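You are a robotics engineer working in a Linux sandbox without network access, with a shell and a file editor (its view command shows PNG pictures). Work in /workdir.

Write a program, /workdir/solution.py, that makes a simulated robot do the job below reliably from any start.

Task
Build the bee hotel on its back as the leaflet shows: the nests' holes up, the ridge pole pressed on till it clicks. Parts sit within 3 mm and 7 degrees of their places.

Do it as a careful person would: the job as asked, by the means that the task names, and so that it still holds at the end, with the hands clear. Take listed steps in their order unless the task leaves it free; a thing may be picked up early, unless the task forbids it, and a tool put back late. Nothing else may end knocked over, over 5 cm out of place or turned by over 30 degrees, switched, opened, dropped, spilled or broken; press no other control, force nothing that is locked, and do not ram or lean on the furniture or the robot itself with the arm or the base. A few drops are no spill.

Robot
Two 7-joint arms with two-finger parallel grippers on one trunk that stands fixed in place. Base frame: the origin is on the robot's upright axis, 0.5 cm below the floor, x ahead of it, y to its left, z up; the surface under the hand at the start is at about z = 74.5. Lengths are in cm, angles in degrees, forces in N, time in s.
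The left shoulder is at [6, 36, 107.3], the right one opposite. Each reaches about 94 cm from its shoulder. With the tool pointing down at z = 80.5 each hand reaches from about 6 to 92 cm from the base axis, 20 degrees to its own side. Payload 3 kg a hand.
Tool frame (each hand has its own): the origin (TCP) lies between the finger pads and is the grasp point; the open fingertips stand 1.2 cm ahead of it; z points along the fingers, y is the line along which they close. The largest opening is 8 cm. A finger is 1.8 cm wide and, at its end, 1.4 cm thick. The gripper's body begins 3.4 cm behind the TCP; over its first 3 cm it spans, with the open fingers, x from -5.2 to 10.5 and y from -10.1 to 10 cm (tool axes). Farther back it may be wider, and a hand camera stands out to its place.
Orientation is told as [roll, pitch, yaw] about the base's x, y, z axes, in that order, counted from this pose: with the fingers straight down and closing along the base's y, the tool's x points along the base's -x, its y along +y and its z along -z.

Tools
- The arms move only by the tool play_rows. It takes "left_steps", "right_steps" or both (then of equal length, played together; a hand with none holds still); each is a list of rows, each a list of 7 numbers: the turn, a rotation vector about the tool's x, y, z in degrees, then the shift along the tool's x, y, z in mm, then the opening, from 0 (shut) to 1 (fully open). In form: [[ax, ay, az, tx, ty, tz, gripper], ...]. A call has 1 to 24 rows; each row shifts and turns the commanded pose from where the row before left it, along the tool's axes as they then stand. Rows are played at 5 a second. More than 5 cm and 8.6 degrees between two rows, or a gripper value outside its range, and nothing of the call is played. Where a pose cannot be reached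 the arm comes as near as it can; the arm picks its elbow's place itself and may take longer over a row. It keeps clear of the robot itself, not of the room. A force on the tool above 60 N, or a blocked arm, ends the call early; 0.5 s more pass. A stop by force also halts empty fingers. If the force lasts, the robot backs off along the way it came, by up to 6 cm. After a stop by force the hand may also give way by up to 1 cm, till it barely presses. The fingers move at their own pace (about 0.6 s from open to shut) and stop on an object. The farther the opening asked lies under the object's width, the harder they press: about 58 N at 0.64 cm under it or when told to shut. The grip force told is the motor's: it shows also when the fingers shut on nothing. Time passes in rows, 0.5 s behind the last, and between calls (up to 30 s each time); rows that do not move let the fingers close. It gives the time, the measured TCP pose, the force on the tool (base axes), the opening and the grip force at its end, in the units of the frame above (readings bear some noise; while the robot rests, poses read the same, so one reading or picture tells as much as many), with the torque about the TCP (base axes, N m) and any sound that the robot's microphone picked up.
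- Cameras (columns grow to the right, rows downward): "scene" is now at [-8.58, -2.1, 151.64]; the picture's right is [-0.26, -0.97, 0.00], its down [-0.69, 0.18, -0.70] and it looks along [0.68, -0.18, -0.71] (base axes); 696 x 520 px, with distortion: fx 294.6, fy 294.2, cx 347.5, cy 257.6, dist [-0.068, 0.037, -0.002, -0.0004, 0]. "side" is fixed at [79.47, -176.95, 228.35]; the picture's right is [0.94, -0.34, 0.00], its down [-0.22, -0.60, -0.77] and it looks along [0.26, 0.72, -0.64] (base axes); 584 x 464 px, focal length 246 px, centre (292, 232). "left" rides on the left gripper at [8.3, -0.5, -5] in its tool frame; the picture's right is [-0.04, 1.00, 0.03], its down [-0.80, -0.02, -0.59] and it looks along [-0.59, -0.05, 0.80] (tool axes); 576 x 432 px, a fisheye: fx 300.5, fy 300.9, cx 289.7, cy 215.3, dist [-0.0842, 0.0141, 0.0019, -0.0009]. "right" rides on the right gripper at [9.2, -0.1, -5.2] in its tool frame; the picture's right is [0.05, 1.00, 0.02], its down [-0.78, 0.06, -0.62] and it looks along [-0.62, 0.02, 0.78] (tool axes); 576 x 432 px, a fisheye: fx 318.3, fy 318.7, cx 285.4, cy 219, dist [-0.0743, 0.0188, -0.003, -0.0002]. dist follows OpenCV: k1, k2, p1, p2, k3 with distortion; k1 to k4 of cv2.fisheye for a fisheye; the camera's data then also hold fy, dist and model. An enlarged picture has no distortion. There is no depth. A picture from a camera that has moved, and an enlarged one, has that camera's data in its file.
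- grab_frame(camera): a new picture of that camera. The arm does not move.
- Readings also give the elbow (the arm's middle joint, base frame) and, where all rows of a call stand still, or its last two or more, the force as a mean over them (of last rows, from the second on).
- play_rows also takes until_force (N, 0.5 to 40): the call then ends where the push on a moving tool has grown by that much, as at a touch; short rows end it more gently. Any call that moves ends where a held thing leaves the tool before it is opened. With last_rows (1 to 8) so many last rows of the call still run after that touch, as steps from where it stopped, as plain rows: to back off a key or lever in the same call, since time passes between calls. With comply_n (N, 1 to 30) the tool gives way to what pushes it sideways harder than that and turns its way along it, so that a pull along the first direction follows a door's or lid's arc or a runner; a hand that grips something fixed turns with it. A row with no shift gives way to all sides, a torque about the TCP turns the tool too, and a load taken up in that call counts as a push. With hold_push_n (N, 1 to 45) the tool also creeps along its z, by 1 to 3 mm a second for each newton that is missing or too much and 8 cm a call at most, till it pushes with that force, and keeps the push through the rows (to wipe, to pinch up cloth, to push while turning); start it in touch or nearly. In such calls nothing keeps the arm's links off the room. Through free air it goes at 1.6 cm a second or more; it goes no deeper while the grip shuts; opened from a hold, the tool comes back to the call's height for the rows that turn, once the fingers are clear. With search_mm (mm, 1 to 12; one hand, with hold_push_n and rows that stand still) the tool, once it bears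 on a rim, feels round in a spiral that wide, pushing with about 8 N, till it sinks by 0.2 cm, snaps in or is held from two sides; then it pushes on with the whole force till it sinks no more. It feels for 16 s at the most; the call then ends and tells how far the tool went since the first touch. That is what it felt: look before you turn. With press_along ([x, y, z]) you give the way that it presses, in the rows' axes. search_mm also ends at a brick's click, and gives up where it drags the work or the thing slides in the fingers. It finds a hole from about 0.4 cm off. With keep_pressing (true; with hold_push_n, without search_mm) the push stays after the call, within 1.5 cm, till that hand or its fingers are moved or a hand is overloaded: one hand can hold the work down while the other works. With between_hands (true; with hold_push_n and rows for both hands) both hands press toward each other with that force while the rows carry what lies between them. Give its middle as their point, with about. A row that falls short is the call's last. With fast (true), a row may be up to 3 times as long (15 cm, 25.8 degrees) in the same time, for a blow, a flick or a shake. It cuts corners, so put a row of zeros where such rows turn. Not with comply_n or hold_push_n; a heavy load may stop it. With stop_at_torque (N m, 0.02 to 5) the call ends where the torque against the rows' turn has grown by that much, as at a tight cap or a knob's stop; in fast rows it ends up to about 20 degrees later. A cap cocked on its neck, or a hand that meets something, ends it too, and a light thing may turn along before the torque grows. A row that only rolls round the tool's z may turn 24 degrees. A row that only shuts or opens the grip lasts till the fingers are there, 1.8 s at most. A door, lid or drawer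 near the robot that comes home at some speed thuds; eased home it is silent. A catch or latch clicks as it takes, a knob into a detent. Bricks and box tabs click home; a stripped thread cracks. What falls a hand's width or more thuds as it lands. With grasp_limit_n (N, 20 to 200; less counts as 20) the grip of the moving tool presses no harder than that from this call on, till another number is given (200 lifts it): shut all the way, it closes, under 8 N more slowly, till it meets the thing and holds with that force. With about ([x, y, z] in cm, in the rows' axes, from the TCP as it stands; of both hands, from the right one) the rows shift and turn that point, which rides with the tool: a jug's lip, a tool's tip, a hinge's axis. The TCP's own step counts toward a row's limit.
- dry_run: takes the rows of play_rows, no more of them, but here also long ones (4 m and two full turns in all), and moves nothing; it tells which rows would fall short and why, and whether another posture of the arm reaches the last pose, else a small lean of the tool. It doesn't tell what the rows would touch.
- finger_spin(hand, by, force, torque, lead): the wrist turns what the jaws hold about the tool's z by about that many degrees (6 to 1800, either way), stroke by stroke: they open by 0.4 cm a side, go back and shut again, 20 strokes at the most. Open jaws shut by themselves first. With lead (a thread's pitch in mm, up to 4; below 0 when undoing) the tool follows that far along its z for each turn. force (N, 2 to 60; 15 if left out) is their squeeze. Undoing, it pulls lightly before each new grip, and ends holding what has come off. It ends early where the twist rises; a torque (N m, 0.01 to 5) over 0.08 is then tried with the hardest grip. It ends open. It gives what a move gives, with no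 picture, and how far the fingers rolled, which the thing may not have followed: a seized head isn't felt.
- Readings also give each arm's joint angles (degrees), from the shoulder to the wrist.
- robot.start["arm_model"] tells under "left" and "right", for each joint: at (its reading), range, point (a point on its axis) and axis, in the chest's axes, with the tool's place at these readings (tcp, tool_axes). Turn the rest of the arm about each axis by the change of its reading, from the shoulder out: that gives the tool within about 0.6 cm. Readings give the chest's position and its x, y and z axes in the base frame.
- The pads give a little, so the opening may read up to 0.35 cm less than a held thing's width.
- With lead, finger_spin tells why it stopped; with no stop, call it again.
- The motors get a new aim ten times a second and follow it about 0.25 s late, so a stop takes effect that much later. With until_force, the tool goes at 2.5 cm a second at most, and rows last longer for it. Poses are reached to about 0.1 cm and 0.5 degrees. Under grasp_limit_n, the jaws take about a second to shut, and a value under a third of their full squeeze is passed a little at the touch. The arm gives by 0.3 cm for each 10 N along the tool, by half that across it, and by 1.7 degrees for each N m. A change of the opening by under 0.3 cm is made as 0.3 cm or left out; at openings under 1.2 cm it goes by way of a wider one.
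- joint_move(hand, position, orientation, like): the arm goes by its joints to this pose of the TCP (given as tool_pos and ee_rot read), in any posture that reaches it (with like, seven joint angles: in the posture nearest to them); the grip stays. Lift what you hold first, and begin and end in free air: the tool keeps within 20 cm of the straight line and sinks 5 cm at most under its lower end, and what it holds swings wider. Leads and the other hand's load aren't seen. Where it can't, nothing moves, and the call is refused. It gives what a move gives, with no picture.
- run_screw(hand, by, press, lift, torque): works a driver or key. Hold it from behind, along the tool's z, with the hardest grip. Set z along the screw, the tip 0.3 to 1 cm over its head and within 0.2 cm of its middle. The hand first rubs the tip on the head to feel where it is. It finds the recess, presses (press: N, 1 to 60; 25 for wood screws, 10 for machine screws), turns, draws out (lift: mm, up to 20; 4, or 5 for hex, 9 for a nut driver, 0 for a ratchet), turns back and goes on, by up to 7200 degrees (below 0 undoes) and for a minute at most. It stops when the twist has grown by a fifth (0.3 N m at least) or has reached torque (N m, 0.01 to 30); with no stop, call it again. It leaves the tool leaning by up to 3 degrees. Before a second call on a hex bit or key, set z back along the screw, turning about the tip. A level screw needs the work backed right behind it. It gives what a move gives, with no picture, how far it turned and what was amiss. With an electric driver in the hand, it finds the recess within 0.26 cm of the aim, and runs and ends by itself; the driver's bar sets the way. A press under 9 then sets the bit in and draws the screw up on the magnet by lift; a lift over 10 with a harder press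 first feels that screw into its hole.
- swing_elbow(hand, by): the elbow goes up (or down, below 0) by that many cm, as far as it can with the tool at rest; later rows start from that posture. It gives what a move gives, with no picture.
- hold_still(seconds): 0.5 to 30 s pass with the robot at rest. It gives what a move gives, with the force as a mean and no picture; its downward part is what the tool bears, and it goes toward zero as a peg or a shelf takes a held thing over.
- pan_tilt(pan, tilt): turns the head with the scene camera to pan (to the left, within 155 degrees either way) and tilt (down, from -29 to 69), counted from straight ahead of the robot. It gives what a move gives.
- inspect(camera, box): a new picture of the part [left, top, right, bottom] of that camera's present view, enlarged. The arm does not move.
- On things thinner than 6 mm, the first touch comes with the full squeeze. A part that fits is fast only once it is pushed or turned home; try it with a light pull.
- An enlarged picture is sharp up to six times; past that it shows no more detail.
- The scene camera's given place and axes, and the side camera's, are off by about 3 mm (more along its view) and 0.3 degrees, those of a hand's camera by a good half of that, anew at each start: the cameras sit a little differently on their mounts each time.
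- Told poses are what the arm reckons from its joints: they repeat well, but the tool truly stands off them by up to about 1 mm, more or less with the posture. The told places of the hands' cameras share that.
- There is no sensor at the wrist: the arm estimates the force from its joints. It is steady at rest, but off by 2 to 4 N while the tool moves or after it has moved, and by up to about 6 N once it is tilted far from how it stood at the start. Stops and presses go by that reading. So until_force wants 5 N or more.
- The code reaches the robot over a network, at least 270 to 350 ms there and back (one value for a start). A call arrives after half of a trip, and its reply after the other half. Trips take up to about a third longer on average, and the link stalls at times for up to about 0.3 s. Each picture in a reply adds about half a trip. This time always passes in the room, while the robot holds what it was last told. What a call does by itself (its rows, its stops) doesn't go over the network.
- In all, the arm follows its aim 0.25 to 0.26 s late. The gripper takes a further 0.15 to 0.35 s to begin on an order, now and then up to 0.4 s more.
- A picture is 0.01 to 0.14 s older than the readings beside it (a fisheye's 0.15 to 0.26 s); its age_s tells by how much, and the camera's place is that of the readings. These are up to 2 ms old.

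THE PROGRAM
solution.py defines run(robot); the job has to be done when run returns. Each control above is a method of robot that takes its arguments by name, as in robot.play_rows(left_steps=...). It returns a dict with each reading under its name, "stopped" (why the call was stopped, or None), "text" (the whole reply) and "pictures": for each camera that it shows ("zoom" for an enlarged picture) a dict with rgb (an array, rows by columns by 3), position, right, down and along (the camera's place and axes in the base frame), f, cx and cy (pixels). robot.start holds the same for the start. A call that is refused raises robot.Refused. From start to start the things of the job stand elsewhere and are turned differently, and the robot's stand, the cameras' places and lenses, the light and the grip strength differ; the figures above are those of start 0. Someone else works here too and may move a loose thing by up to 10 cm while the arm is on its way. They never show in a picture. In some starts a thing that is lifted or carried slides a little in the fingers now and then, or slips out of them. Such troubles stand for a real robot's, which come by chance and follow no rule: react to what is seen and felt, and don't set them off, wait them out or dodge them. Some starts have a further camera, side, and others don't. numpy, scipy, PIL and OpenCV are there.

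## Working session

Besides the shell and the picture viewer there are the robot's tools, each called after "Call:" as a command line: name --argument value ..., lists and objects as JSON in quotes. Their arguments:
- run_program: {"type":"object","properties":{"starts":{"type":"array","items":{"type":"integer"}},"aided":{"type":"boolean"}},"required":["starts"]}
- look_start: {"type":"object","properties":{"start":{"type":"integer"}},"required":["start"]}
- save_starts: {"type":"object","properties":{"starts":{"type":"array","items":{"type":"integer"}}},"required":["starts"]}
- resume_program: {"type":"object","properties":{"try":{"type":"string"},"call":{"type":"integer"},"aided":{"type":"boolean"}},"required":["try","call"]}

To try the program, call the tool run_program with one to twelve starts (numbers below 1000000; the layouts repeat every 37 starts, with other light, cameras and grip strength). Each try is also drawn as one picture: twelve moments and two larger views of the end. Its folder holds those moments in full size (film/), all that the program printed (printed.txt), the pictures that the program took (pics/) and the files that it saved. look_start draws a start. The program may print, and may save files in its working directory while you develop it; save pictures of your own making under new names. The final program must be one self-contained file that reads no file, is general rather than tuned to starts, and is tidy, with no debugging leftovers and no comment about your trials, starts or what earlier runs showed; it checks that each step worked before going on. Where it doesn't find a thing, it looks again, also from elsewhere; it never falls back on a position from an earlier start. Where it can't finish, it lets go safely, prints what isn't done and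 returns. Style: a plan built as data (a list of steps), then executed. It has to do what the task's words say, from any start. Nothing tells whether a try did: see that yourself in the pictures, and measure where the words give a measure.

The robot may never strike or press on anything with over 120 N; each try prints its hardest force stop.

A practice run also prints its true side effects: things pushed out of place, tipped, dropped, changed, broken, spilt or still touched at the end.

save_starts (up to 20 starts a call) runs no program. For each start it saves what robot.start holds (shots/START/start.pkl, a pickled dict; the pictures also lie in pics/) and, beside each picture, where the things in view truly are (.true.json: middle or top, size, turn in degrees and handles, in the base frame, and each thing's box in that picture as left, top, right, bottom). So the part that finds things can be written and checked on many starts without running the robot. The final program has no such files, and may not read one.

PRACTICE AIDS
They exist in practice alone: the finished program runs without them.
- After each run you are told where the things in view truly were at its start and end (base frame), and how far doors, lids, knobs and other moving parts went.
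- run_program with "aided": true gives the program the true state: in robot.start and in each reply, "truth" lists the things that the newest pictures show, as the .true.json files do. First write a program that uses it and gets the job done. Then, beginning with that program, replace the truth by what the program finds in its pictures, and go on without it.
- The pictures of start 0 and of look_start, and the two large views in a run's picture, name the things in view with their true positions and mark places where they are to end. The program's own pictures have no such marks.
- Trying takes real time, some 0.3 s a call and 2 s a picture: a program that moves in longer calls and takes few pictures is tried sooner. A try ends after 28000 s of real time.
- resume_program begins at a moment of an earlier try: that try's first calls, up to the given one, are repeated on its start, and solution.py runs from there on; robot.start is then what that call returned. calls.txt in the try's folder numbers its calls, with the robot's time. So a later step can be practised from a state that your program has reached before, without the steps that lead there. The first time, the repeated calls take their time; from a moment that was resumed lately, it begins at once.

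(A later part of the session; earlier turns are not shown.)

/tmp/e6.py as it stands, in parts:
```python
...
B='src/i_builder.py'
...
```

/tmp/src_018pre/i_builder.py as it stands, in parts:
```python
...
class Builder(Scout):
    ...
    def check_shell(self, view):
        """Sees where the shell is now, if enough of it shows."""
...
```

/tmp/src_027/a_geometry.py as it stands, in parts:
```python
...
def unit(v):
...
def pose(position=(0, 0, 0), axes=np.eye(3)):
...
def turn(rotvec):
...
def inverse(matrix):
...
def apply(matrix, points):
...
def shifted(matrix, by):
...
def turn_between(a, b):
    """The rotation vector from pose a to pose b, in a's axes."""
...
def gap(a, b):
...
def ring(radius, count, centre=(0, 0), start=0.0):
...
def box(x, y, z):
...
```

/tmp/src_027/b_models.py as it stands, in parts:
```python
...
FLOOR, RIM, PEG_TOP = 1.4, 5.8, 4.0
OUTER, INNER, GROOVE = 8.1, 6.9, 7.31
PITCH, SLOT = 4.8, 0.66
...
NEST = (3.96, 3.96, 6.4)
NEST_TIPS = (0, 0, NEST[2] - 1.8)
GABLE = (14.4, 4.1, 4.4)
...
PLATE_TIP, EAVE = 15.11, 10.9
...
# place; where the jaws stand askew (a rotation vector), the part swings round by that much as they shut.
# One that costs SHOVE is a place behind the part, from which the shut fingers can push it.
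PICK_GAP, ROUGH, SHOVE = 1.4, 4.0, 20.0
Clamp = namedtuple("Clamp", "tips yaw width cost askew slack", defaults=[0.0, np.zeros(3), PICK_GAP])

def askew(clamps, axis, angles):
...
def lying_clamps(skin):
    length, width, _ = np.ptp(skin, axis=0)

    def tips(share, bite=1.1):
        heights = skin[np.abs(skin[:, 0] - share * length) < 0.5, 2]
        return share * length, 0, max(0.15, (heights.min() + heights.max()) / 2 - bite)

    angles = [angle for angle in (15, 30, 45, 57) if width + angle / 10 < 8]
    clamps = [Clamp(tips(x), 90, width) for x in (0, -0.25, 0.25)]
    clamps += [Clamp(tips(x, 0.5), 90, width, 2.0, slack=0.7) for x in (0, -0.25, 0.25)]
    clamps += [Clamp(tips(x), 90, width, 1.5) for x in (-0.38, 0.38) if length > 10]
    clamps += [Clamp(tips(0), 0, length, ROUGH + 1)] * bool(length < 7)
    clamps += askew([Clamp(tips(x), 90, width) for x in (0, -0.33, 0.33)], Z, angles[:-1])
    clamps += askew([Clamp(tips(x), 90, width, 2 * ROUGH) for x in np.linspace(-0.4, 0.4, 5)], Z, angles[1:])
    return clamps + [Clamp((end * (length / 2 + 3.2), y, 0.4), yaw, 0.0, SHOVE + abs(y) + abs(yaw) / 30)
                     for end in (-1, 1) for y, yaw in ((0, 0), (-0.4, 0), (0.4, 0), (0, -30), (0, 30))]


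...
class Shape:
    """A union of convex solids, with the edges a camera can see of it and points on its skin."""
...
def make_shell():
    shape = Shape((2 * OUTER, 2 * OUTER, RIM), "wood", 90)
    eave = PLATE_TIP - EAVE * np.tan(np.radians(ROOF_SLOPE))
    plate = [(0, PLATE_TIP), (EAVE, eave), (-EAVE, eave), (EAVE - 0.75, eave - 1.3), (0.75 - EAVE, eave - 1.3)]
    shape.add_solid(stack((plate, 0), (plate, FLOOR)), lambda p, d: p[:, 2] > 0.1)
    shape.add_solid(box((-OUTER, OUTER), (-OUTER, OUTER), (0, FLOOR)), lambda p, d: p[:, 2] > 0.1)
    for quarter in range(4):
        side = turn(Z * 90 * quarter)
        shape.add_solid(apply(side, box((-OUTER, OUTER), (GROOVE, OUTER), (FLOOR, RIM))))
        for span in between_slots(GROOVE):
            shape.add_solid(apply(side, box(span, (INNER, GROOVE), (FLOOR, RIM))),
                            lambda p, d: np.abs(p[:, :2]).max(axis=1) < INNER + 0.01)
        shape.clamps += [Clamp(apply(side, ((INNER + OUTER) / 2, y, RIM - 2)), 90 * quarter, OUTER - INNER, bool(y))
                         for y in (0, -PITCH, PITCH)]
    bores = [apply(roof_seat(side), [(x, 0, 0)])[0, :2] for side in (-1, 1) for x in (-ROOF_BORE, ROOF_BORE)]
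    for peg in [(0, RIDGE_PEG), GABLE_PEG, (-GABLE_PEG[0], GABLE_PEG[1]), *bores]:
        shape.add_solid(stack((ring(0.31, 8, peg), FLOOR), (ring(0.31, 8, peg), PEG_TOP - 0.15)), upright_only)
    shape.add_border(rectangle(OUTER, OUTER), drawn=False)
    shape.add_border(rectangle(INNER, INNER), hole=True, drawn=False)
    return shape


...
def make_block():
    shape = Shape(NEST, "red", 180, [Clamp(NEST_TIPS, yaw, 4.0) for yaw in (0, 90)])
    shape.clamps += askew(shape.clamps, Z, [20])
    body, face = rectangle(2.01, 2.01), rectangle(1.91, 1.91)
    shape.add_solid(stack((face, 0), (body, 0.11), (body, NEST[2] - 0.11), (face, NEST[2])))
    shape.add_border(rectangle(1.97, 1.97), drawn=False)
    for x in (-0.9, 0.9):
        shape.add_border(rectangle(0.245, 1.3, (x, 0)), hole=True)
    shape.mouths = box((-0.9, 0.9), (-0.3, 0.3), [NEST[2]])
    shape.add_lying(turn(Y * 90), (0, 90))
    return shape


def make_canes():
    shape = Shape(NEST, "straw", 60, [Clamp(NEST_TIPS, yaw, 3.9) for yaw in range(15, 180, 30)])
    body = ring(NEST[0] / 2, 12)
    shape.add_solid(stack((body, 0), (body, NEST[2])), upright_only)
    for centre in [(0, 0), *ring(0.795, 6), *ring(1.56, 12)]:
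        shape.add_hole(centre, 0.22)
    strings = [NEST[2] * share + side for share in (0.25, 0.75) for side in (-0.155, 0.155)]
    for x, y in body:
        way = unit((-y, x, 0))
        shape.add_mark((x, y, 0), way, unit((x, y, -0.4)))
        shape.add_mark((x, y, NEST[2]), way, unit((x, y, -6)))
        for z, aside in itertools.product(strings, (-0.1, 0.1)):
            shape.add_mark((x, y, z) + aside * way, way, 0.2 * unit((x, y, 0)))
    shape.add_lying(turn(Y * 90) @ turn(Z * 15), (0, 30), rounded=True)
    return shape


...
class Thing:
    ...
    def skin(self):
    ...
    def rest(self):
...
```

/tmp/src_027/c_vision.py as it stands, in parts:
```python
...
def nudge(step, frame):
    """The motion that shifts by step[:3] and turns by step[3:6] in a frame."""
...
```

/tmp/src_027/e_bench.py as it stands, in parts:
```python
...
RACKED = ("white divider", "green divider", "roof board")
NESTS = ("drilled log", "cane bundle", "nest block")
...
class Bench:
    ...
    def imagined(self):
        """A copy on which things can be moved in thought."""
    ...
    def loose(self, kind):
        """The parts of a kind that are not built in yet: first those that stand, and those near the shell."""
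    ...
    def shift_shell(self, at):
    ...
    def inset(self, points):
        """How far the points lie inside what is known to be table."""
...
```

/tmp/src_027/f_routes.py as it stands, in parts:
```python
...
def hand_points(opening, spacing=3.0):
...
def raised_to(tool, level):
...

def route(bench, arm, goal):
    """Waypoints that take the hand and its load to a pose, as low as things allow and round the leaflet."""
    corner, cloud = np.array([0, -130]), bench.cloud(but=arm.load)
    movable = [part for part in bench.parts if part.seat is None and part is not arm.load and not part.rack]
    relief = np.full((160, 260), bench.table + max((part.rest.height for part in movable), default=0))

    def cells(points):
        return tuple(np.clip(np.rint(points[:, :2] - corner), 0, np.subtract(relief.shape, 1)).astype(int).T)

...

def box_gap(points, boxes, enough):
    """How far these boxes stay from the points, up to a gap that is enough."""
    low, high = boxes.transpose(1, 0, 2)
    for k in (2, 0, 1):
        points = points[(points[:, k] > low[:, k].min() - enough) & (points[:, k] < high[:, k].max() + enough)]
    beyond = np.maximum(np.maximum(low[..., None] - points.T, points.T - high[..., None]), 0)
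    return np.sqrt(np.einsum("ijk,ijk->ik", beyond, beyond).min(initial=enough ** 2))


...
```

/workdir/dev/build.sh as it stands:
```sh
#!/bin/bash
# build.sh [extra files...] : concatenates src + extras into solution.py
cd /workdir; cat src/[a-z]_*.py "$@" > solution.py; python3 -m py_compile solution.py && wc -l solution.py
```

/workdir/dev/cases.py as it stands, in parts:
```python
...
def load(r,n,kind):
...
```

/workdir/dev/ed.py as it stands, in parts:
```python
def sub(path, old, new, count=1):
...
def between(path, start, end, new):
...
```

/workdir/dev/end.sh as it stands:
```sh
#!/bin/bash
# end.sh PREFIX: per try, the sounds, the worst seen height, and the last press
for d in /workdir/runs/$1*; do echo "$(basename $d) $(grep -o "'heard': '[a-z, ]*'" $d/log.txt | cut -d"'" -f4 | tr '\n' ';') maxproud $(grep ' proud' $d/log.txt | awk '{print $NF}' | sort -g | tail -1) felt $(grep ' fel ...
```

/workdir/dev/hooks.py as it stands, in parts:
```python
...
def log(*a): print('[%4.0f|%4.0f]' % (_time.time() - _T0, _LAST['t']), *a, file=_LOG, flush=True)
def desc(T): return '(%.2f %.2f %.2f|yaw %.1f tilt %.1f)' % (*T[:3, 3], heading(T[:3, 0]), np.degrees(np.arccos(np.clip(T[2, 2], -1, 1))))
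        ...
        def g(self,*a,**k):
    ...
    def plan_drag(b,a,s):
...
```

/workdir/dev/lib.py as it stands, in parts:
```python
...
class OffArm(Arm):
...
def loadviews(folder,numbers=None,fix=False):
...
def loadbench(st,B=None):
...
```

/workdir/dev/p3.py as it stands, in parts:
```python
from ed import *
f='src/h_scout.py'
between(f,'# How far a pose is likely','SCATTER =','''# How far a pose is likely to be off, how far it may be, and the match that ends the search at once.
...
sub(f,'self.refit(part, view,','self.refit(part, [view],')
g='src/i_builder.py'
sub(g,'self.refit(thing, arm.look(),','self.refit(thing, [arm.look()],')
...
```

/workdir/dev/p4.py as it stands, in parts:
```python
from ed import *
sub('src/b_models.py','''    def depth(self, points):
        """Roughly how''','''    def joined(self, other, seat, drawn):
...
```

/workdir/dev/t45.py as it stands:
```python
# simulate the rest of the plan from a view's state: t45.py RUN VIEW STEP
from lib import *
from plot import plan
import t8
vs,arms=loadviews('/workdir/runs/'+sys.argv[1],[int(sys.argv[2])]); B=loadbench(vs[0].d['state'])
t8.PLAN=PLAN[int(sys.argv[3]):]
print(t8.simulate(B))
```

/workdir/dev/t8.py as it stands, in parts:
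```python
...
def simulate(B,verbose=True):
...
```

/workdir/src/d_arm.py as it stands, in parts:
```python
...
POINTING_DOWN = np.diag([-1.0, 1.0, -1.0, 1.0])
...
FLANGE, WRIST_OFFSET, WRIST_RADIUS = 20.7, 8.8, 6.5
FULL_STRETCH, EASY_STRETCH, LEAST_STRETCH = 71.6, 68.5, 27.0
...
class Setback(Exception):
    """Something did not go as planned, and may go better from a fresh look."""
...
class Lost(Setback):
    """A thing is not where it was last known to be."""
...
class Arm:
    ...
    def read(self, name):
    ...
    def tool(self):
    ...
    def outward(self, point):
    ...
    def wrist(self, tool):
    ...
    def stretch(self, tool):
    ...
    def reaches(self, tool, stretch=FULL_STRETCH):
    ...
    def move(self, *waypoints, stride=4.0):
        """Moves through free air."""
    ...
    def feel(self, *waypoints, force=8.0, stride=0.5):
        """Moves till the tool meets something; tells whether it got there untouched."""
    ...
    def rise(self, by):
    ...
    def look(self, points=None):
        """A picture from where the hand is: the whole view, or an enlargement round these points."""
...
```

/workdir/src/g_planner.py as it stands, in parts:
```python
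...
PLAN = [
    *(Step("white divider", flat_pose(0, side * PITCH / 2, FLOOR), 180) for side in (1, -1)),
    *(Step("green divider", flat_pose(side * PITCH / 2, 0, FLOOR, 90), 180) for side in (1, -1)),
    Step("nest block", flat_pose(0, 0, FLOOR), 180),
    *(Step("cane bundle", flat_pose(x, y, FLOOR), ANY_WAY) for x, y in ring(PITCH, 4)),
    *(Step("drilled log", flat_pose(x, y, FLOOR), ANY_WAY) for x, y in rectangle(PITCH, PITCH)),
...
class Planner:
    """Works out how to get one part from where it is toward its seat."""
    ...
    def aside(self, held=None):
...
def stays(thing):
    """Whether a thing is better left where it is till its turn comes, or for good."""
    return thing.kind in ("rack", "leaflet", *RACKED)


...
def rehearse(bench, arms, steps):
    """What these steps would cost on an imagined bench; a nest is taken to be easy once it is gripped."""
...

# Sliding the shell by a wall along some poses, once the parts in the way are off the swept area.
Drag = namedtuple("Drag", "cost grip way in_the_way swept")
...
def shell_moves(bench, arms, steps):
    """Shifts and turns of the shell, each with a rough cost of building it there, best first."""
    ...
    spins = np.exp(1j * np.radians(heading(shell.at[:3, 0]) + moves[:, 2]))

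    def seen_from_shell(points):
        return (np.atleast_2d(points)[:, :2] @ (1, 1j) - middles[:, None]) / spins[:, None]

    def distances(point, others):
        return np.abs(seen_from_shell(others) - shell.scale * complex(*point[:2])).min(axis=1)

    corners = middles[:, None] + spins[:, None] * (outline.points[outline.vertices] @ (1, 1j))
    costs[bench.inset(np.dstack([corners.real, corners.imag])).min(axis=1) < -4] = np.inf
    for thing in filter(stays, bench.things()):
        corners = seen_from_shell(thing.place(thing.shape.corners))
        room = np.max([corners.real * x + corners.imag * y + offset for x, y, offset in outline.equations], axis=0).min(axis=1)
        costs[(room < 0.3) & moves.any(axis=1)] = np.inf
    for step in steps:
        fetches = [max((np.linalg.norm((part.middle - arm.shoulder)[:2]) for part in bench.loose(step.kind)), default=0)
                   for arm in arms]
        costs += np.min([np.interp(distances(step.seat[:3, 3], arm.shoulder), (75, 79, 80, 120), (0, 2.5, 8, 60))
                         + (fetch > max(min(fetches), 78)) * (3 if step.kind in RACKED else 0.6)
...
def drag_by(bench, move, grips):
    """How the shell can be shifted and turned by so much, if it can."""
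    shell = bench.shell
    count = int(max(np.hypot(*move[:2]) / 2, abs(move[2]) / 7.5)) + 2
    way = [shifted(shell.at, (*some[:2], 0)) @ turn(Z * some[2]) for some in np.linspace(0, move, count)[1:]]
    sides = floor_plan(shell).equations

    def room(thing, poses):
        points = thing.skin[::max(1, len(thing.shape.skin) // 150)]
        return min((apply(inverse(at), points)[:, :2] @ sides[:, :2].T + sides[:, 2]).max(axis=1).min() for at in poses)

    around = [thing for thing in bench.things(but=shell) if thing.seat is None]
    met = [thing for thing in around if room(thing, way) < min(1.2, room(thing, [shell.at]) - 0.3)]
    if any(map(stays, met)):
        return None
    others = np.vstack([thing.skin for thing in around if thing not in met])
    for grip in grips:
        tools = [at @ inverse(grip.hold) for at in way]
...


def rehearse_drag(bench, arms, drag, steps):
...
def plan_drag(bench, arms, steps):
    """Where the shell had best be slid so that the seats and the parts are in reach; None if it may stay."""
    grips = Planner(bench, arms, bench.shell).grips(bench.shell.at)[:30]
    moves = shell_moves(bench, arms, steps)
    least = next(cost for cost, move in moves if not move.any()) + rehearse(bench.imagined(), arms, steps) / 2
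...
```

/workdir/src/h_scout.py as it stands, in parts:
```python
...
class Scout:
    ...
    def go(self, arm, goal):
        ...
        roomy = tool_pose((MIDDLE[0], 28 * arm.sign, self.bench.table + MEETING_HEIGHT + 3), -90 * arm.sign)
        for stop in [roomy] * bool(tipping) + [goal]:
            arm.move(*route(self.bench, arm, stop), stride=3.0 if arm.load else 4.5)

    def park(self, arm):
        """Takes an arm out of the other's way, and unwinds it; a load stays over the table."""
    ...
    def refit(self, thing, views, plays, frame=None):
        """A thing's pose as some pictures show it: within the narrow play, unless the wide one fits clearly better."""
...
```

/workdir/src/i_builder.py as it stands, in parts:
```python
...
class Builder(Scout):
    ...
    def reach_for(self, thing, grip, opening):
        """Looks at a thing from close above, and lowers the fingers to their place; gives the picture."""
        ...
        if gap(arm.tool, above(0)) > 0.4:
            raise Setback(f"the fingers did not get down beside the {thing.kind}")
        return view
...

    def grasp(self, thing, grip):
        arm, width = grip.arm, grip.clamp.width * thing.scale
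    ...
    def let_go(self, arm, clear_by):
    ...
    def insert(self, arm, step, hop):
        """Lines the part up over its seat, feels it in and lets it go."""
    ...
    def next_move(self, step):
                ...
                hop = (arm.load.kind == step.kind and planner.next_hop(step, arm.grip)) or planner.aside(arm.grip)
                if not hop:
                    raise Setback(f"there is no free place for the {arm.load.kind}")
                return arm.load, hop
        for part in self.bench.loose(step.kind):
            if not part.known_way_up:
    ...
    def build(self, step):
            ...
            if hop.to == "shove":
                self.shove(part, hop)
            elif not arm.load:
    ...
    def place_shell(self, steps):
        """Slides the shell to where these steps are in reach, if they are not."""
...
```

```bash
cd /workdir/dev && cat > t47.py <<'EOF'
# every slip: where the hand was, and how the part came to rest
from lib import *
import re
for run in sorted(glob.glob('/workdir/runs/0[123]*_start*')):
    if not os.path.exists(run+'/log.txt'): continue
    L=open(run+'/log.txt').read().split('\n')
    for i,l in enumerate(L):
        m=re.search(r'!! \w+ v(\d+) Lost the (.*) slipped out',l)
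        if not m or m[2] not in NESTS+('ridge pole',): continue
        n=int(m[1]); kind=m[2]
        try: a,b=[pickle.load(open(run+'/v%03d.pkl'%k,'rb'))['state'] for k in (n+1,n+11)]
        except Exception: continue
        plays=[re.search(r'\((\S+) (\S+) (\S+)\|.*open (\S+)',x) for x in L[i+1:i+5] if 'play' in x]
        h=[[float(v) for v in p.groups()] for p in plays if float(p[4])<3.7][:1]
        h=h[0][:3] if h else [0,0,0]
        pick=[re.search(r'hop \[(.*?)\]',x) for x in L[:i] if ' hop [' in x][-1][1].split()
        old=[p[1] for p in a['parts'] if p[0]==kind]
        new=[p[1] for p in b['parts'] if p[0]==kind and p[4] is None and all(gap(p[1],o)>0.5 for o in old)]
        print(run[-12:],kind[:4],'from',np.array(pick,float)[:2].round(),'hand',np.round(h[:2]),'h %.0f'%(h[2]-a['table']),'->',[(T[:2,3].round(),round(T[2,3]-a['table'],1),'UP' if T[2,2]>.9 else 'LYING') for T in new])
EOF
python t47.py | sed 's/array//g; s/np.float64//g'
```

```text
015_start115 dril from [79.  7.] hand [79.  7.] h 14 -> [(([79., 10.]), (1.9), 'LYING')]
015_start115 dril from [ 64. -25.] hand [ 64. -24.] h 15 -> []
017_start150 cane from [ 59. -50.] hand [ 59. -47.] h 15 -> [(([ 58., -59.]), (1.9), 'LYING')]
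017_start150 dril from [ 79. -37.] hand [68. -7.] h 15 -> [(([ 74., -21.]), (1.9), 'LYING')]
017_start153 cane from [ 76. -13.] hand [34. 58.] h 39 -> [(([ 76., -13.]), (-0.0), 'UP')]
019_start153 ridg from [46. 35.] hand [51. 32.] h 18 -> [(([49., 33.]), (1.1), 'LYING')]Traceback (most recent call last):
  File "/workdir/dev/t47.py", line 16, in <module>
    pick=[re.search(r'hop \[(.*?)\]',x) for x in L[:i] if ' hop [' in x][-1][1].split()
         ~~~~~~~~~~~~~~~~~~~~~~~~~~~~~~~~~~~~~~~~~~~~~~~~~~~~~~~~~~~~~~~^^^^
IndexError: list index out of range
```

```bash
cd /workdir/dev && sed -i "s/if not m or m\[2\] not in NESTS+('ridge pole',): continue/if not m or m[2] not in NESTS+('ridge pole',) or not any(' hop [' in x for x in L[:i]): continue/" t47.py && python t47.py | sed 's/array//g; s/np.float64//g' | tail -n +7
```

```text
020_start191 dril from [84. 22.] hand [82. 21.] h 15 -> [(([90., 10.]), (2.0), 'LYING')]
020_start196 nest from [ 69. -51.] hand [34. 58.] h 39 -> [(([ 71., -50.]), (2.0), 'LYING')]
020_start199 ridg from [41. 12.] hand [34. 58.] h 39 -> []
022_start225 cane from [ 86. -28.] hand [34. 58.] h 39 -> [(([ 86., -29.]), (-0.0), 'UP')]
023_start241 ridg from [79. 12.] hand [74. 13.] h 8 -> [(([72., 12.]), (1.1), 'LYING')]
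025_start245 cane from [ 73. -56.] hand [34. 58.] h 39 -> [(([ 71., -47.]), (1.9), 'LYING')]
025_start245 dril from [ 65. -30.] hand [ 65. -30.] h 8 -> [(([ 66., -30.]), (-0.0), 'UP')]
025_start245 dril from [ 66. -30.] hand [ 65. -29.] h 14 -> [(([ 67., -30.]), (1.8), 'LYING')]
025_start245 dril from [ 50. -47.] hand [ 51. -38.] h 15 -> [(([ 54., -50.]), (1.8), 'LYING')]
025_start246 dril from [ 50. -11.] hand [52. -4.] h 15 -> [(([62., 20.]), (4.2), 'LYING')]
025_start250 dril from [ 42. -40.] hand [ 43. -40.] h 15 -> []
027_start259 dril from [ 45. -29.] hand [ 57. -26.] h 15 -> [(([ 42., -32.]), (2.0), 'LYING')]
027_start261 dril from [ 56. -18.] hand [ 56. -18.] h 8 -> [(([ 56., -18.]), (0.0), 'UP')]
027_start261 dril from [ 79. -37.] hand [ 79. -37.] h 15 -> [(([ 72., -40.]), (1.9), 'LYING')]
027_start266 nest from [ 56. -36.] hand [34. 58.] h 39 -> [(([ 55., -36.]), (-0.0), 'UP')]
030_start320 dril from [ 51. -34.] hand [ 53. -26.] h 14 -> []
030_start324 dril from [ 47. -72.] hand [ 52. -58.] h 16 -> [(([ 59., -70.]), (2.0), 'LYING')]
030_start324 dril from [ 56. -67.] hand [ 55. -53.] h 17 -> [(([ 45., -55.]), (2.0), 'LYING')]
```

```bash
cd /workdir && cat > /tmp/e4.py <<'EOF'
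import sys; sys.path.insert(0,'/workdir/dev')
from ed import *
# models
sub('src/b_models.py','''# One that costs SHOVE is a place behind the part, from which the shut fingers can push it.
PICK_GAP, ROUGH, SHOVE = 1.4, 4.0, 20.0
''','''# One that costs SHOVE is a place a gap behind the part, from which the fingers can push it.
PICK_GAP, NARROW_GAP, SHOVE_GAP = 1.4, 0.7, 1.5
ROUGH, SHOVE = 4.0, 20.0
''')
sub('src/b_models.py','width, 2.0, slack=0.7)','width, 2.0, slack=NARROW_GAP)')
sub('src/b_models.py','''                         for y in (0, -PITCH, PITCH)]
''','''                         for y in (0, -PITCH, PITCH)]
        behind = apply(side, (OUTER + SHOVE_GAP + 0.9, 1.5 * side[0, 0], RIM - 1.1))
        shape.clamps.append(Clamp(behind, 90 * quarter + 90, 6.0, SHOVE, slack=0.0))
''')
sub('src/b_models.py','''    shape = Shape(NEST, "red", 180, [Clamp(NEST_TIPS, yaw, 4.0) for yaw in (0, 90)])
    shape.clamps += askew(shape.clamps, Z, [20])
''','''    shape = Shape(NEST, "red", 180, [Clamp(NEST_TIPS, yaw, 4.0) for yaw in (0, 90)])
    shape.clamps += askew(shape.clamps, Z, [10, 20])
    shape.clamps += [Clamp(apply(turn(Z * yaw), (0, y, NEST_BRIM)), yaw, 4.0, ROUGH + 1 + abs(y), slack=NARROW_GAP)
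                     for yaw in (0, 90) for y in (0, -1.2, 1.2)]
''')
sub('src/b_models.py','[Clamp(NEST_TIPS, yaw, 3.9) for yaw in range(15, 180, 30)]','round_clamps()',2)
sub('src/b_models.py','''def make_canes():''','''def round_clamps():
    """A round nest is held by its flats, or where room is short by its brim, from any side."""
    return ([Clamp(NEST_TIPS, yaw, 3.9) for yaw in range(15, 180, 30)]
            + [Clamp((0, 0, NEST_BRIM), yaw, 3.9, ROUGH + 1, slack=NARROW_GAP + 0.1) for yaw in range(5, 180, 10)])


def make_canes():''')
sub('src/b_models.py','NEST_TIPS = (0, 0, NEST[2] - 1.8)','NEST_TIPS, NEST_BRIM = (0, 0, NEST[2] - 1.8), NEST[2] - 1.3')
# planner
sub('src/g_planner.py','''    shell = bench.shell
    count = int(max(''','''    shell = bench.shell
    grips = [grip for grip in grips
             if grip.clamp.cost < SHOVE or not move[2] and unit(move) @ (shell.at @ turn(Z * grip.clamp.yaw))[:3, 1] > 0.97]
    if not grips:
        return None
    count = int(max(''')
sub('src/g_planner.py','''    grips = Planner(bench, arms, bench.shell).grips(bench.shell.at)[:30]
''','''    planner = Planner(bench, arms, bench.shell)
    grips = planner.grips(bench.shell.at)[:30] + planner.grips(bench.shell.at, costs=(SHOVE, np.inf))[:30]
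''')
sub('src/g_planner.py','# Sliding the shell by a wall along some poses,','# Sliding the shell along some poses, held or pushed by a wall,')
# builder
between('src/i_builder.py','''            raise Setback(f"the fingers did not get down beside''','''    def grasp(self''','''            for other in self.bench.parts:
                if other.seat is None and other is not thing and gap(other.at, thing.at) < 9:
                    with contextlib.suppress(Lost):
                        other.at = self.refit(other, [view], self.plays(other))
            raise Setback(f"the fingers did not get down beside the {thing.kind}")
        return view

    def shove(self, thing, grip, goal):
        arm, way = grip.arm, goal[:3, 3] - thing.at[:3, 3]
        self.reach_for(thing, grip, grip.clamp.width * thing.scale)
        arrived = arm.feel(shifted(arm.tool, way + SHOVE_GAP * unit(way)), force=16)
        arm.move(shifted(arm.tool, -unit(way)), stride=0.5)
        arm.rise(6)
        if not arrived:
            raise Lost(f"the {thing.kind} met something on its way")
        thing.at = goal

    def drag(self, thing, grip, way):
        arm = grip.arm
        self.grasp(thing, grip)
        arrived = arm.feel(*(at @ inverse(grip.hold) for at in way), force=25, stride=1.0)
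        self.let_go(arm, PICK_GAP)
        arm.rise(8)
        if not arrived:
            self.check_shell(arm.look())
            raise Lost(f"the {thing.kind} met something on its way")

''')
EOF
python /tmp/e4.py; grep -n "def place_shell" -A18 src/i_builder.py; cat src/a_geometry.py | sed -n 1,102p
```

```text
254:    def place_shell(self, steps):
255-        """Slides the shell to where these steps are in reach, if they are not."""
256-        bench = self.bench
257-        self.free_hands()
258-        drag = plan_drag(bench, self.arms, steps)
259-        if drag:
260-            arm = drag.grip.arm
261-            for part in drag.in_the_way:
262-                self.put_aside(part, drag.swept)
263-            self.grasp(bench.shell, drag.grip)
264-            arrived = arm.feel(*(at @ inverse(drag.grip.hold) for at in drag.way), force=25, stride=1.0)
265-            self.let_go(arm, PICK_GAP)
266-            arm.rise(8)
267-            self.check_shell(arm.look())
268-            if not arrived:
269-                raise Lost("the shell met something on its way")
270-
271-    def recover(self, trouble):
272-        """Takes the working hand clear after a setback, and looks round afresh if something is lost."""
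"""Builds the bee hotel on its back, step by step as the leaflet shows.

PLAN lists the steps and Builder carries them out.  Every part is found by fitting its model to
the hand cameras' pictures, and is checked in its seat before the next one is fetched.  Lengths are
in cm, angles in degrees, and a pose is a 4 x 4 matrix in the base frame unless it is named otherwise.
"""
import contextlib
import copy
import functools
import itertools
from collections import namedtuple

import cv2
import numpy as np
from scipy import fft, ndimage
from scipy.spatial import ConvexHull, cKDTree
from scipy.spatial.transform import Rotation

# ---------------------------------------------------------------------------- poses

X, Y, Z = np.eye(3)


def unit(v):
    v = np.asarray(v, float)
    return v / np.maximum(np.linalg.norm(v, axis=-1, keepdims=True), 1e-9)


def pose(position=(0, 0, 0), axes=np.eye(3)):
    matrix = np.eye(4)
    matrix[:3, :3], matrix[:3, 3] = axes, position
    return matrix


def turn(rotvec):
    return pose(axes=cv2.Rodrigues(np.radians(rotvec))[0])


def flat_pose(x, y, z, yaw=0.0):
    return pose((x, y, z)) @ turn(Z * yaw)


def inverse(matrix):
    return pose(-matrix[:3, :3].T @ matrix[:3, 3], matrix[:3, :3].T)


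def apply(matrix, points):
    return np.asarray(points, float) @ matrix[:3, :3].T + matrix[:3, 3]


def shifted(matrix, by):
    return pose(by) @ matrix


def scaled(matrix, factor):
    return pose(matrix[:3, 3] * factor, matrix[:3, :3])


def turn_between(a, b):
    """The rotation vector from pose a to pose b, in a's axes."""
    return Rotation.from_matrix(a[:3, :3].T @ b[:3, :3]).as_rotvec(degrees=True)


def angle_between(a, b):
    return np.degrees(np.arccos(np.clip((np.sum(a[:3, :3] * b[:3, :3]) - 1) / 2, -1, 1)))


def gap(a, b):
    return np.linalg.norm(a[:3, 3] - b[:3, 3])


def heading(v):
    return np.degrees(np.arctan2(v[1], v[0]))


def wrap(angle, period=360.0):
    return (angle + period / 2) % period - period / 2


def ring(radius, count, centre=(0, 0), start=0.0):
    angles = np.radians(start + 360 * np.arange(count) / count)
    return np.add(centre, radius * np.c_[np.cos(angles), np.sin(angles)])


def stack(*layers):
    """The corners of a solid, from (outline, height) pairs."""
    return np.vstack([np.c_[outline, np.full(len(outline), z)] for outline, z in layers])


def box(x, y, z):
    return np.array(list(itertools.product(x, y, z)), float)


def rectangle(half_x, half_y, centre=(0, 0)):
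    return np.add(centre, [(-half_x, -half_y), (half_x, -half_y), (half_x, half_y), (-half_x, half_y)])


def along(a, b, spacing):
    count = max(1, int(round(np.linalg.norm(b - a) / spacing)))
    return a + (b - a) * ((np.arange(count) + 0.5) / count)[:, None]
```

```bash
cd /workdir && cat > /tmp/e5.py <<'EOF'
import sys; sys.path.insert(0,'/workdir/dev')
from ed import *
between('src/i_builder.py','''    def shove(self''','''    def grasp(self''','''    def shove(self, thing, grip, goal):
        """Pushes a thing along the table; tells whether it got there."""
        arm, way = grip.arm, goal[:3, 3] - thing.at[:3, 3]
        self.reach_for(thing, grip, grip.clamp.width * thing.scale)
        arrived = arm.feel(shifted(arm.tool, way + SHOVE_GAP * unit(way)), force=16)
        arm.move(shifted(arm.tool, -SHOVE_GAP * unit(way)), stride=0.5)
        thing.at = arm.tool @ grip.hold
        arm.rise(8)
        return arrived

''')
sub('src/i_builder.py','''            self.grasp(bench.shell, drag.grip)
            arrived = arm.feel(*(at @ inverse(drag.grip.hold) for at in drag.way), force=25, stride=1.0)
            self.let_go(arm, PICK_GAP)
            arm.rise(8)
''','''            if drag.grip.clamp.cost >= SHOVE:
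                arrived = self.shove(bench.shell, drag.grip, drag.way[-1])
            else:
                self.grasp(bench.shell, drag.grip)
                arrived = arm.feel(*(at @ inverse(drag.grip.hold) for at in drag.way), force=25, stride=1.0)
                self.let_go(arm, PICK_GAP)
                arm.rise(8)
''')
sub('src/i_builder.py','self.shove(part, hop)','self.shove(part, hop.grip, hop.goal)')
sub('src/i_builder.py','''        if not hop:
            raise Lost(f"no {step.kind} is to be had")''','''        if not hop:
            if self.bench.loose(step.kind):
                self.place_shell(PLAN[sum(part.seat is not None for part in self.bench.parts):])
            raise Lost(f"no {step.kind} is to be had")''')
between('src/f_routes.py','def route(bench','def box_gap','''def headroom(bench, arm, floor):
    """A function that tells how high a tool pose has to be for the hand and its load to pass over everything."""
    corner, cloud, relief = np.array([0, -130]), bench.cloud(but=arm.load), np.full((160, 260), floor)

    def cells(points):
        return tuple(np.clip(np.rint(points[:, :2] - corner), 0, np.subtract(relief.shape, 1)).astype(int).T)

    np.maximum.at(relief, cells(cloud), cloud[:, 2])
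    relief = ndimage.maximum_filter(relief, 3) + 1.3
    points = hand_points(max(arm.asked, arm.opening))
    if arm.load:
        points = np.vstack([points, apply(inverse(arm.tool), arm.load.skin)])

    def level(tool):
        placed = np.vstack([apply(tool, points), arm.wrist(tool) + box(*[(-4, -1.5, 1.5, 4)] * 2, [-WRIST_RADIUS])])
        return tool[2, 3] + np.max(relief[cells(placed)] - placed[:, 2])

    return level


def skim(bench, arm, goal):
    """How far a load gets without being lifted higher: toward its goal, and away from the table's edge."""
    level, ends = headroom(bench, arm, bench.table), [arm.tool]
    for x, y in ring(1, 24):
        ray = (shifted(arm.tool, (x * far, y * far, 0)) for far in range(1, 50))
        ends += list(itertools.takewhile(lambda tool: arm.reaches(tool) and level(tool) < tool[2, 3], ray))[:-2]
    return min(ends, key=lambda tool: np.linalg.norm((tool - goal)[:2, 3]) - 2 * min(bench.inset(tool[:2, 3]), 15))


def route(bench, arm, goal):
    """Waypoints that take the hand and its load to a pose, as low as things allow and round the leaflet."""
    movable = [part for part in bench.parts if part.seat is None and part is not arm.load and not part.rack]
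    needed = headroom(bench, arm, bench.table + max((part.rest.height for part in movable), default=0))
    start, best = arm.tool, (np.inf, None)
    for bend in (0, 10, 20, 30):
        straight = arm.between(start, goal, stride=2)
        halfway = straight[len(straight) // 2]
        ends = [start, *[shifted(halfway, -bend * arm.outward(halfway[:3, 3]))] * bool(bend), goal]
        way = [tool for a, b in zip(ends, ends[1:]) for tool in arm.between(a, b, stride=1.5)]
        level = max(map(needed, way))
        cost = level + 0.15 * bend + 100 * any(arm.stretch(raised_to(tool, level)) > FULL_STRETCH + 0.3 for tool in way)
        best = min(best, (cost, [raised_to(tool, level) for tool in ends] + [goal]), key=lambda entry: entry[0])
        if level < bench.table + 20 and cost < level + 50:
            break
    return best[1]


''')
sub('src/h_scout.py','''        for stop in [roomy] * bool(tipping) + [goal]:
''','''        for stop in [roomy] * bool(tipping) + [goal]:
            if arm.load and arm.load.skin[:, 2].min() < self.bench.table + 3 and gap(arm.tool, stop) > 5:
                arm.move(skim(self.bench, arm, stop), stride=2.5)
''')
EOF
python /tmp/e5.py; dev/build.sh dev/hooks.py; cat > dev/t48.py <<'EOF'
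# drag + rest of the plan from a view's state: t48.py RUN VIEW
from lib import *
from plot import plan
import t8
vs,arms=loadviews('/workdir/runs/'+sys.argv[1],[int(sys.argv[2])]); B=loadbench(vs[0].d['state']); arms=list(arms.values())
t8.PLAN=PLAN[sum(p.seat is not None for p in B.parts):]
t0=time.time(); d=plan_drag(B,arms,t8.PLAN); print(time.time()-t0, d and ((d.way[-1]-B.shell.at)[:2,3],d.grip.arm.side,d.grip.clamp,desc(B.shell.at@inverse(d.grip.hold)@POINTING_DOWN)))
if d: B.shift_shell(d.way[-1])
print(t8.simulate(B))
EOF
cd dev; python t48.py 030_start296 134; time python t45.py 030_start325 58 4 | head -5
```

```text
2260 solution.py
9.902843713760376 None
ridge pole:FAIL([0])
drilled log    [86.69 -3.4  77.1 ] table right cost 15.9 short 0.00 pitch 41 [0. 0. 0.] (62.00 2.00 73.87 | yaw 40.0 tilt 0.0) 1.4s
nest block     [90.15 -8.33 77.15] seat right cost 8.0 short 1.05 pitch 41 [0. 0. 0.] (0.00 0.00 1.40 | yaw 180.0 tilt 0.0) 0.5s
cane bundle    [57.13  9.09 77.14] seat left cost 0.5 short 0.35 pitch 0 [0. 0. 0.] (4.80 0.00 1.40 | yaw 15.0 tilt 0.0) 1.6s
cane bundle    [53.43 16.53 77.14] seat left cost 0.5 short 0.35 pitch 0 [0. 0. 0.] (0.00 4.80 1.40 | yaw 0.0 tilt 0.0) 1.4s
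cane bundle    [ 64.84 -12.62  77.15] seat left cost 0.5 short 0.35 pitch 0 [0. 0. 0.] (-4.80 0.00 1.40 | yaw 15.0 tilt 0.0) 1.2s
real	0m25.902s
user	0m25.833s
sys	0m0.071s
```

```bash
cd /workdir/dev && cat > /tmp/d.py <<'EOF'
from lib import *
vs,arms=loadviews('/workdir/runs/030_start296',[134]); B=loadbench(vs[0].d['state']); arms=list(arms.values())
P=Planner(B,arms,B.shell); g=P.grips(B.shell.at,costs=(SHOVE,np.inf)); print(len(g),[(x.arm.side[0],x.clamp.yaw,round(x.cost,1)) for x in g[:30]])
mv=shell_moves(B,arms,PLAN[-1:]); print([c for c,m in mv if not m.any()], rehearse(B.imagined(),arms,PLAN[-1:]))
k=0
for i,(c,m) in enumerate(mv):
    if not m[2] and m[1]<-4 and abs(m[0])<=2 and k<12: k+=1; d=drag_by(B,m,g[:30]); print(i,round(c,1),m,d and (d.cost,rehearse_drag(B,arms,d,PLAN[-1:])))
EOF
PYTHONPATH=. python /tmp/d.py | sed 's/np.float64//g'
```

```text
Traceback (most recent call last):
  File "/tmp/d.py", line 1, in <module>
    from lib import *
  File "/workdir/dev/lib.py", line 4, in <module>
    for _f in sorted(glob.glob('/workdir/src/[a-y]_*.py')): exec(compile(open(_f).read(),_f,'exec'))
                                                            ~~~~^^^^^^^^^^^^^^^^^^^^^^^^^^^^^^^^^^^^
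  File "/workdir/src/a_geometry.py", line 13, in <module>
    import cv2
ModuleNotFoundError: No module named 'cv2'
```

```bash
cd /workdir/dev && cp /tmp/d.py d_.py && python d_.py | sed 's/np.float64//g'
```

```text
8 [('r', 360, (20.4)), ('r', 360, (21.9)), ('r', 360, (22.7)), ('r', 90, (24.1)), ('r', 270, (24.7)), ('r', 90, (24.7)), ('r', 270, (25.3)), ('r', 270, (25.8))]
[(2.3721794245895653)] 100.0
4684 inf [ -2. -20.   0.] None
4718 inf [ -2. -16.   0.] None
4733 inf [ -2. -18.   0.] None
4752 inf [ -2. -12.   0.] None
4767 inf [ -2. -14.   0.] None
4786 inf [-2. -8.  0.] None
4801 inf [ -2. -10.   0.] None
4819 inf [-2. -6.  0.] None
5108 inf [  0. -18.   0.] ((12.049800144751948), (2.440669282486942))
5123 inf [  0. -20.   0.] ((12.049800144751948), (2.440669282486926))
5142 inf [  0. -14.   0.] ((12.049800144751948), (2.440669282486926))
5157 inf [  0. -16.   0.] ((12.049800144751948), (2.440669282486926))
```

```bash
cd /workdir && python - <<'EOF'
import sys; sys.path.insert(0,'/workdir/dev')
from ed import *
sub('src/g_planner.py','''    return thing.kind in ("rack", "leaflet", *RACKED)''','''    return thing.kind in ("rack", "leaflet", *RACKED) and thing.seat is None''')
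EOF
cd dev; python t48.py 030_start296 134; cd ..; python dev/mkresume.py 030_start296 134 0 17; sed -i 's/^PLAN=PLAN.*$/_b0=Builder.build\nBuilder.build=lambda s,step: _b0(s,step) if [p is step for p in PLAN].index(True)>=sum(p.seat is not None for p in s.bench.parts)-bool(s.placed) else None/' dev/x_resume.py; tail -2 dev/x_resume.py | cut -c1-200; dev/build.sh dev/hooks.py dev/x_resume.py
```

```text
16.8927001953125 (array([-12.,   0.]), 'right', Clamp(tips=array([ -0. , -10.5,   4.7]), yaw=360, width=6.0, cost=20.0, askew=array([0., 0., 0.]), slack=0.0), '(78.98 -25.58 80.29 | yaw 9.3 tilt 0.0)')
ridge pole     [ 68.11 -18.13  75.62] table right cost 6.3 short 0.00 pitch -0 [0. 0. 0.] (68.06 -6.57 75.63 | yaw -20.0 tilt 90.0) 4.4s
ridge pole     [72.   -8.   75.63] hand right cost 0.4 short 0.00 pitch 0 [0. 0. 0.] (54.00 0.00 97.51 | yaw 90.0 tilt 0.0) 3.0s
ridge pole     [ 54.    0.  101.7] seat left cost 0.4 short 0.00 pitch 0 [0. 0. 0.] (0.00 13.74 1.40 | yaw 0.0 tilt 0.0) 0.1s
ri>t6 ri>h0
2272 solution.py
call 460 1023.0 s inspect
_b0=Builder.build
Builder.build=lambda s,step: _b0(s,step) if [p is step for p in PLAN].index(True)>=sum(p.seat is not None for p in s.bench.parts)-bool(s.placed) else None
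2273 solution.py
```

```bash
cd /workdir && python - <<'EOF'
import sys; sys.path.insert(0,'/workdir/dev')
from ed import *
sub('src/g_planner.py','''    corners = middles[:, None] + spins[:, None] * (outline.points[outline.vertices] @ (1, 1j))
    costs[bench.inset(np.dstack([corners.real, corners.imag])).min(axis=1) < -4] = np.inf
''','''    corners = middles[:, None] + spins[:, None] * np.r_[1j * PLATE_TIP * shell.scale, outline.points[outline.vertices] @ (1, 1j)]
    overhang = np.maximum(0, -bench.inset(np.dstack([corners.real, corners.imag])))
    costs += np.where(overhang.max(axis=1) > 4, np.inf, 2 * overhang[:, 0] ** 2)
''')
EOF
cd dev; python t48.py 030_start296 134; cd ..; dev/build.sh dev/hooks.py dev/x_resume.py
```

```text
13.060189723968506 (array([  2., -14.]), 'right', Clamp(tips=array([10.5,  1.5,  4.7]), yaw=90, width=6.0, cost=20.0, askew=array([0., 0., 0.]), slack=0.0), '(65.31 -17.08 79.80 | yaw 99.3 tilt 41.0)')
ridge pole     [ 68.11 -18.13  75.62] table right cost 5.9 short 0.00 pitch 0 [0. 0. 0.] (56.79 -15.31 75.63 | yaw -40.0 tilt 90.0) 4.5s
ridge pole     [ 60.   -18.    75.63] hand left cost 0.4 short 0.00 pitch 0 [0. 0. 0.] (54.00 0.00 97.51 | yaw -90.0 tilt 0.0) 2.6s
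ridge pole     [ 54.    0.  101.7] seat right cost 0.4 short 0.00 pitch 0 [0. 0. 0.] (0.00 13.74 1.40 | yaw 180.0 tilt 0.0) 0.1s
ri>t6 ri>h0
2274 solution.py
```

Call:
resume_program --try "030_start296" --call 460

```text
start 296: the program ran to its end; ended at 1275 s after 95 calls; force stops 0; side effects: none; picture: runs/031_start296/film.png
truly, at the start (base frame, cm): bee hotel shell middle [64.6, -27.9, 77.4], turned 100.0 degrees; slotted divider middle [50.2, 2.4, 77.5], turned 69.0 degrees; slotted divider middle [54.0, 1.0, 77.5], turned 69.0 degrees; slotted divider middle [57.8, -0.5, 77.5], turned 69.0 degrees; slotted divider middle [61.5, -1.9, 77.5], turned 69.0 degrees; drilled log middle [44.5, -64.5, 77.7], turned -57.0 degrees; cane bundle middle [48.8, -13.3, 77.7], turned -7.0 degrees; drilled log middle [44.6, -28.7, 77.7], turned -12.0 degrees; cane bundle middle [73.7, -49.2, 77.7], turned -16.0 degrees; slotted nest block middle [46.7, -46.2, 77.7], turned -14.0 degrees; cane bundle middle [51.3, -36.5, 77.7], turned -16.0 degrees; drilled log middle [58.3, -43.3, 77.7], turned -16.0 degrees; cane bundle middle [55.5, -56.2, 77.7], turned 17.0 degrees; drilled log middle [64.0, -54.1, 77.7], turned -37.0 degrees; gable block middle [80.1, 11.7, 76.7], turned 29.0 degrees; roof board middle [60.9, 16.7, 79.1], turned -119.0 degrees
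truly, at the end (base frame, cm): bee hotel shell middle [67.1, -42.3, 77.4], turned 99.0 degrees; slotted divider middle [72.9, -41.3, 78.1], turned 99.0 degrees; slotted divider middle [68.2, -42.1, 78.1], turned 99.0 degrees; slotted divider middle [71.0, -44.1, 78.1], turned 9.0 degrees; slotted divider middle [70.2, -39.4, 78.1], turned 10.0 degrees; drilled log middle [66.6, -47.2, 79.1], turned 38.0 degrees; cane bundle middle [71.3, -46.5, 79.1], turned 39.0 degrees; drilled log middle [74.5, -36.2, 79.1], turned 38.0 degrees; cane bundle middle [66.0, -42.4, 79.1], turned 41.0 degrees; slotted nest block middle [70.5, -41.7, 79.1], turned -81.0 degrees; cane bundle middle [69.7, -37.1, 79.1], turned 41.0 degrees; drilled log middle [76.0, -45.7, 79.1], turned -170.0 degrees; cane bundle middle [75.3, -41.0, 79.1], turned 104.0 degrees; drilled log middle [65.1, -37.8, 79.1], turned 38.0 degrees; gable block middle [60.5, -43.4, 78.1], turned 99.0 degrees; roof board middle [61.3, -49.2, 79.7], turned -51.0 degrees
The bee hotel is built.
```

```bash
cd /workdir && grep -v "unwind\|->\|settled" runs/031_start296/log.txt | cut -c1-170 | sed -n 1,22p; dev/end.sh 031
```

```text
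[ 784|   0] STEP [16] ridge pole
[ 787|1027]   refit ridge pole v2 [ 0.11  0.04 -0.07] [-0.   0.  -0.2] [0.93 1.   0.98] 74
[ 787|1027]   bore True (64.08 -18.76 75.55|yaw -161.2 tilt 90.0)
[ 790|1027]   hop [ 68.22 -18.09  75.55] None
[ 813|1027] drag ('(68.52 -27.30 74.35|yaw 99.3 tilt 0.0)', '(70.52 -41.30 74.35|yaw 99.3 tilt 0.0)', 'right', [])
[ 831|1061]   refit shell v3 [-0.08 -0.11  0.09] [-0. -0. -0.] [0.89 0.96 0.22] 220
[ 833|1066]     play r 12 {'until_force': 8.0} (65.23 -17.17 79.82|yaw 99.4 tilt 40.8) F [-0.6  1.2  1.3] open 6.11  
[ 856|1074]     play r 32 {'until_force': 16} (67.45 -32.53 79.94|yaw 99.5 tilt 41.0) F [-1.   5.5  1.7] open 6.11  
[ 862|1080]   refit hotel v4 [ 0.16 -0.42 -0.08] [-0.  -0.   0.1] [0.74 0.94 1.  ] 606
[ 862|1080] !! build v4 Lost no ridge pole is to be had
[ 862|1080] !!! RECOVER Lost no ridge pole is to be had
[ 863|1082]     play l 0  (33.94 57.98 113.51|yaw 0.0 tilt 0.2) F [-0.4  0.9  0.7] open 7.97  
[ 864|1083]     play r 0  (67.25 -31.22 87.81|yaw 99.3 tilt 41.0) F [-1.1  1.9 -0.4] open 6.11  
[ 898|1127] survey done; missing {}
[ 898|1127] STEP [16] ridge pole
[ 905|1127]   hop [ 68.22 -18.09  75.55] ('table', 'right', 'cost 5.9 short 0.00', 'pitch 0', '(56.79 -15.31 75.63|yaw -40.0 tilt 90.0)')
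[ 913|1141]   refit ridge pole v15 [-0.11  0.06  0.05] [-0.   0.  -0.1] [0.97 1.   1.  ] 74
[ 915|1145]     play r 11 {'until_force': 8.0} (70.18 -17.70 75.87|yaw 9.0 tilt 0.1) F [-1.3 -0.7  1.4] open 3.69  
[ 916|1147]     play r 0  (70.19 -17.70 75.88|yaw 9.0 tilt 0.1) F [-1.  -0.8  1.3] open 2.08  
[ 922|1149]   hop [ 68.12 -18.01  78.13] ('table', 'right', 'cost 5.9 short 0.00', 'pitch 0', '(56.79 -15.31 75.63|yaw -40.0 tilt 90.0)')
[ 931|1158]   refit ridge pole v16 [-0.03 -0.02  0.03] [ 0.  -0.2  0.2] [0.91 1.   0.97] 65
[ 935|1164]     play r 9 {'until_force': 6} (61.63 -19.27 75.88|yaw -40.1 tilt 0.3) F [-0.7 -0.7  1.2] open 2.08 TOUCH 
031_start296 snap; maxproud -0.00 felt 0.10  {'hold_push_n': 20} ( F [-6.1  0.2 20. ]  real 1055
```

```bash
cd /workdir && dev/build.sh dev/hooks.py && ls runs/L | tr '\n' ' ' && cat > dev/t49.py <<'EOF'
# planner stress test over all layouts with jittered parts: t49.py PARITY
from lib import *
from t8 import simulate
import re
latest={}
for f in sorted(glob.glob('/workdir/runs/L/*/bench.pkl'))+sorted(glob.glob('/workdir/runs/0[23]*/bench.pkl')):
    if re.search(r'/0(29|31|24)_',f): continue
    latest[int(re.search(r'(\d+)/bench',f)[1])%37]=f
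rng=np.random.default_rng(int(sys.argv[1]))
for lay in ([int(a) for a in sys.argv[2:]] or sorted(latest)[int(sys.argv[1])::2]):
    st,fx=pickle.load(open(latest[lay],'rb')); B=loadbench(st); arms=[OffArm('left'),OffArm('right')]
    if any(p.seat is not None for p in B.parts): print(lay,'skip',latest[lay]); continue
    t0=time.time(); d=plan_drag(B,arms,PLAN); msg=''
    if d:
        msg='%s %.0f %s %s'%((d.way[-1]-B.shell.at)[:2,3],turn_between(B.shell.at,d.way[-1])[2],'PUSH'*int(d.grip.cost>=SHOVE),[p.kind[:4] for p in d.in_the_way])
        for p in d.in_the_way:
            h=Planner(B,arms,p,d.swept).aside()
            if h: p.at=h.goal
            else: msg+=' STUCK'
        B.shift_shell(d.way[-1])
    print('L%d'%lay,'%.0fs'%(time.time()-t0),msg,'|',simulate(B.imagined(),False),flush=True)
    for k in range(3):
        C=B.imagined()
        for p in C.parts:
            if not p.rack: p.at=nudge(np.r_[rng.normal(0,.3,2),0,0,0,rng.normal(0,3)],pose(p.middle))@p.at
        for a in arms: a.shoulder[2]=107.3+(k-1)
        r=simulate(C,False)
        if 'FAIL' in r or '~' in r or '>s' in r: print('     ',r,flush=True)
EOF
cd dev; (OMP_NUM_THREADS=1 OPENBLAS_NUM_THREADS=1 nohup python t49.py 0 > /tmp/mc0.txt 2>&1 &); (OMP_NUM_THREADS=1 OPENBLAS_NUM_THREADS=1 nohup python t49.py 1 > /tmp/mc1.txt 2>&1 &); sleep 560; cat /tmp/mc0.txt /tmp/mc1.txt
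```

```text
2261 solution.py
0 1 10 11 12 13 14 15 16 17 18 19 2 20 21 22 23 24 25 26 27 28 29 3 30 31 32 33 34 35 36 4 5 6 7 8 9 L0 39s  | ga>t10 gaR4 ri>h3
L2 93s [-8.  0.] 0  ['dril'] | caR5 ga>t13 gaR4 ri>t17~ ri>h1
      caR6 ga>t12 gaR4 ri>t15~ ri>h1
      caR5 ga>t12 gaR4 ri>t18~ ri>h1
      caR5 ga>t13 gaR4 ri>t22~ ri>h1
L4 32s  | caR3 gaL4 ri>h5 riR4
L6 62s [-10.   0.] 15  ['dril'] | drR9 gaL4 ri>h7 riR4
L1 104s [-12.  -2.] 30  ['dril', 'cane'] | neR3 ga>t22~ gaR4 ro>t10 ri>t21~ ri>h3
      ga>t22~ gaR4 ro>t10 ri>t21~ ri>h3
      neR3 ga>t22~ gaR4 ro>t9 ri>t24~ ri>h3
      neR3 ga>t23~ gaR4 ro>t10 ri>t22~ ri>h3
L3 117s [-10.   0.] -90  ['dril', 'ridg'] | ga>t19~ gaR4 ri>h0
      caR3 ga>t19~ gaR4 ri>h0
      ga>t19~ gaR4 ri>h0
      ga>t19~ gaR4 ri>h0
L5 96s [-6.  0.] 0  [] | drR4 gaL4 ri>t6 ri>h1
```

```bash
while pgrep -f t49.py >/dev/null; do sleep 10; done; tail -n +8 /tmp/mc0.txt; tail -n +10 /tmp/mc1.txt
```

```text
Still running in the background as job /tmp/bash_jobs.1000/e6f239f8141c (pid 13238).
```

```bash
sleep 420; grep -c "^L" /tmp/mc0.txt /tmp/mc1.txt; ps aux | grep "python t49" | grep -v grep | wc -l
```

```text
/tmp/mc0.txt:16
/tmp/mc1.txt:13
0
```

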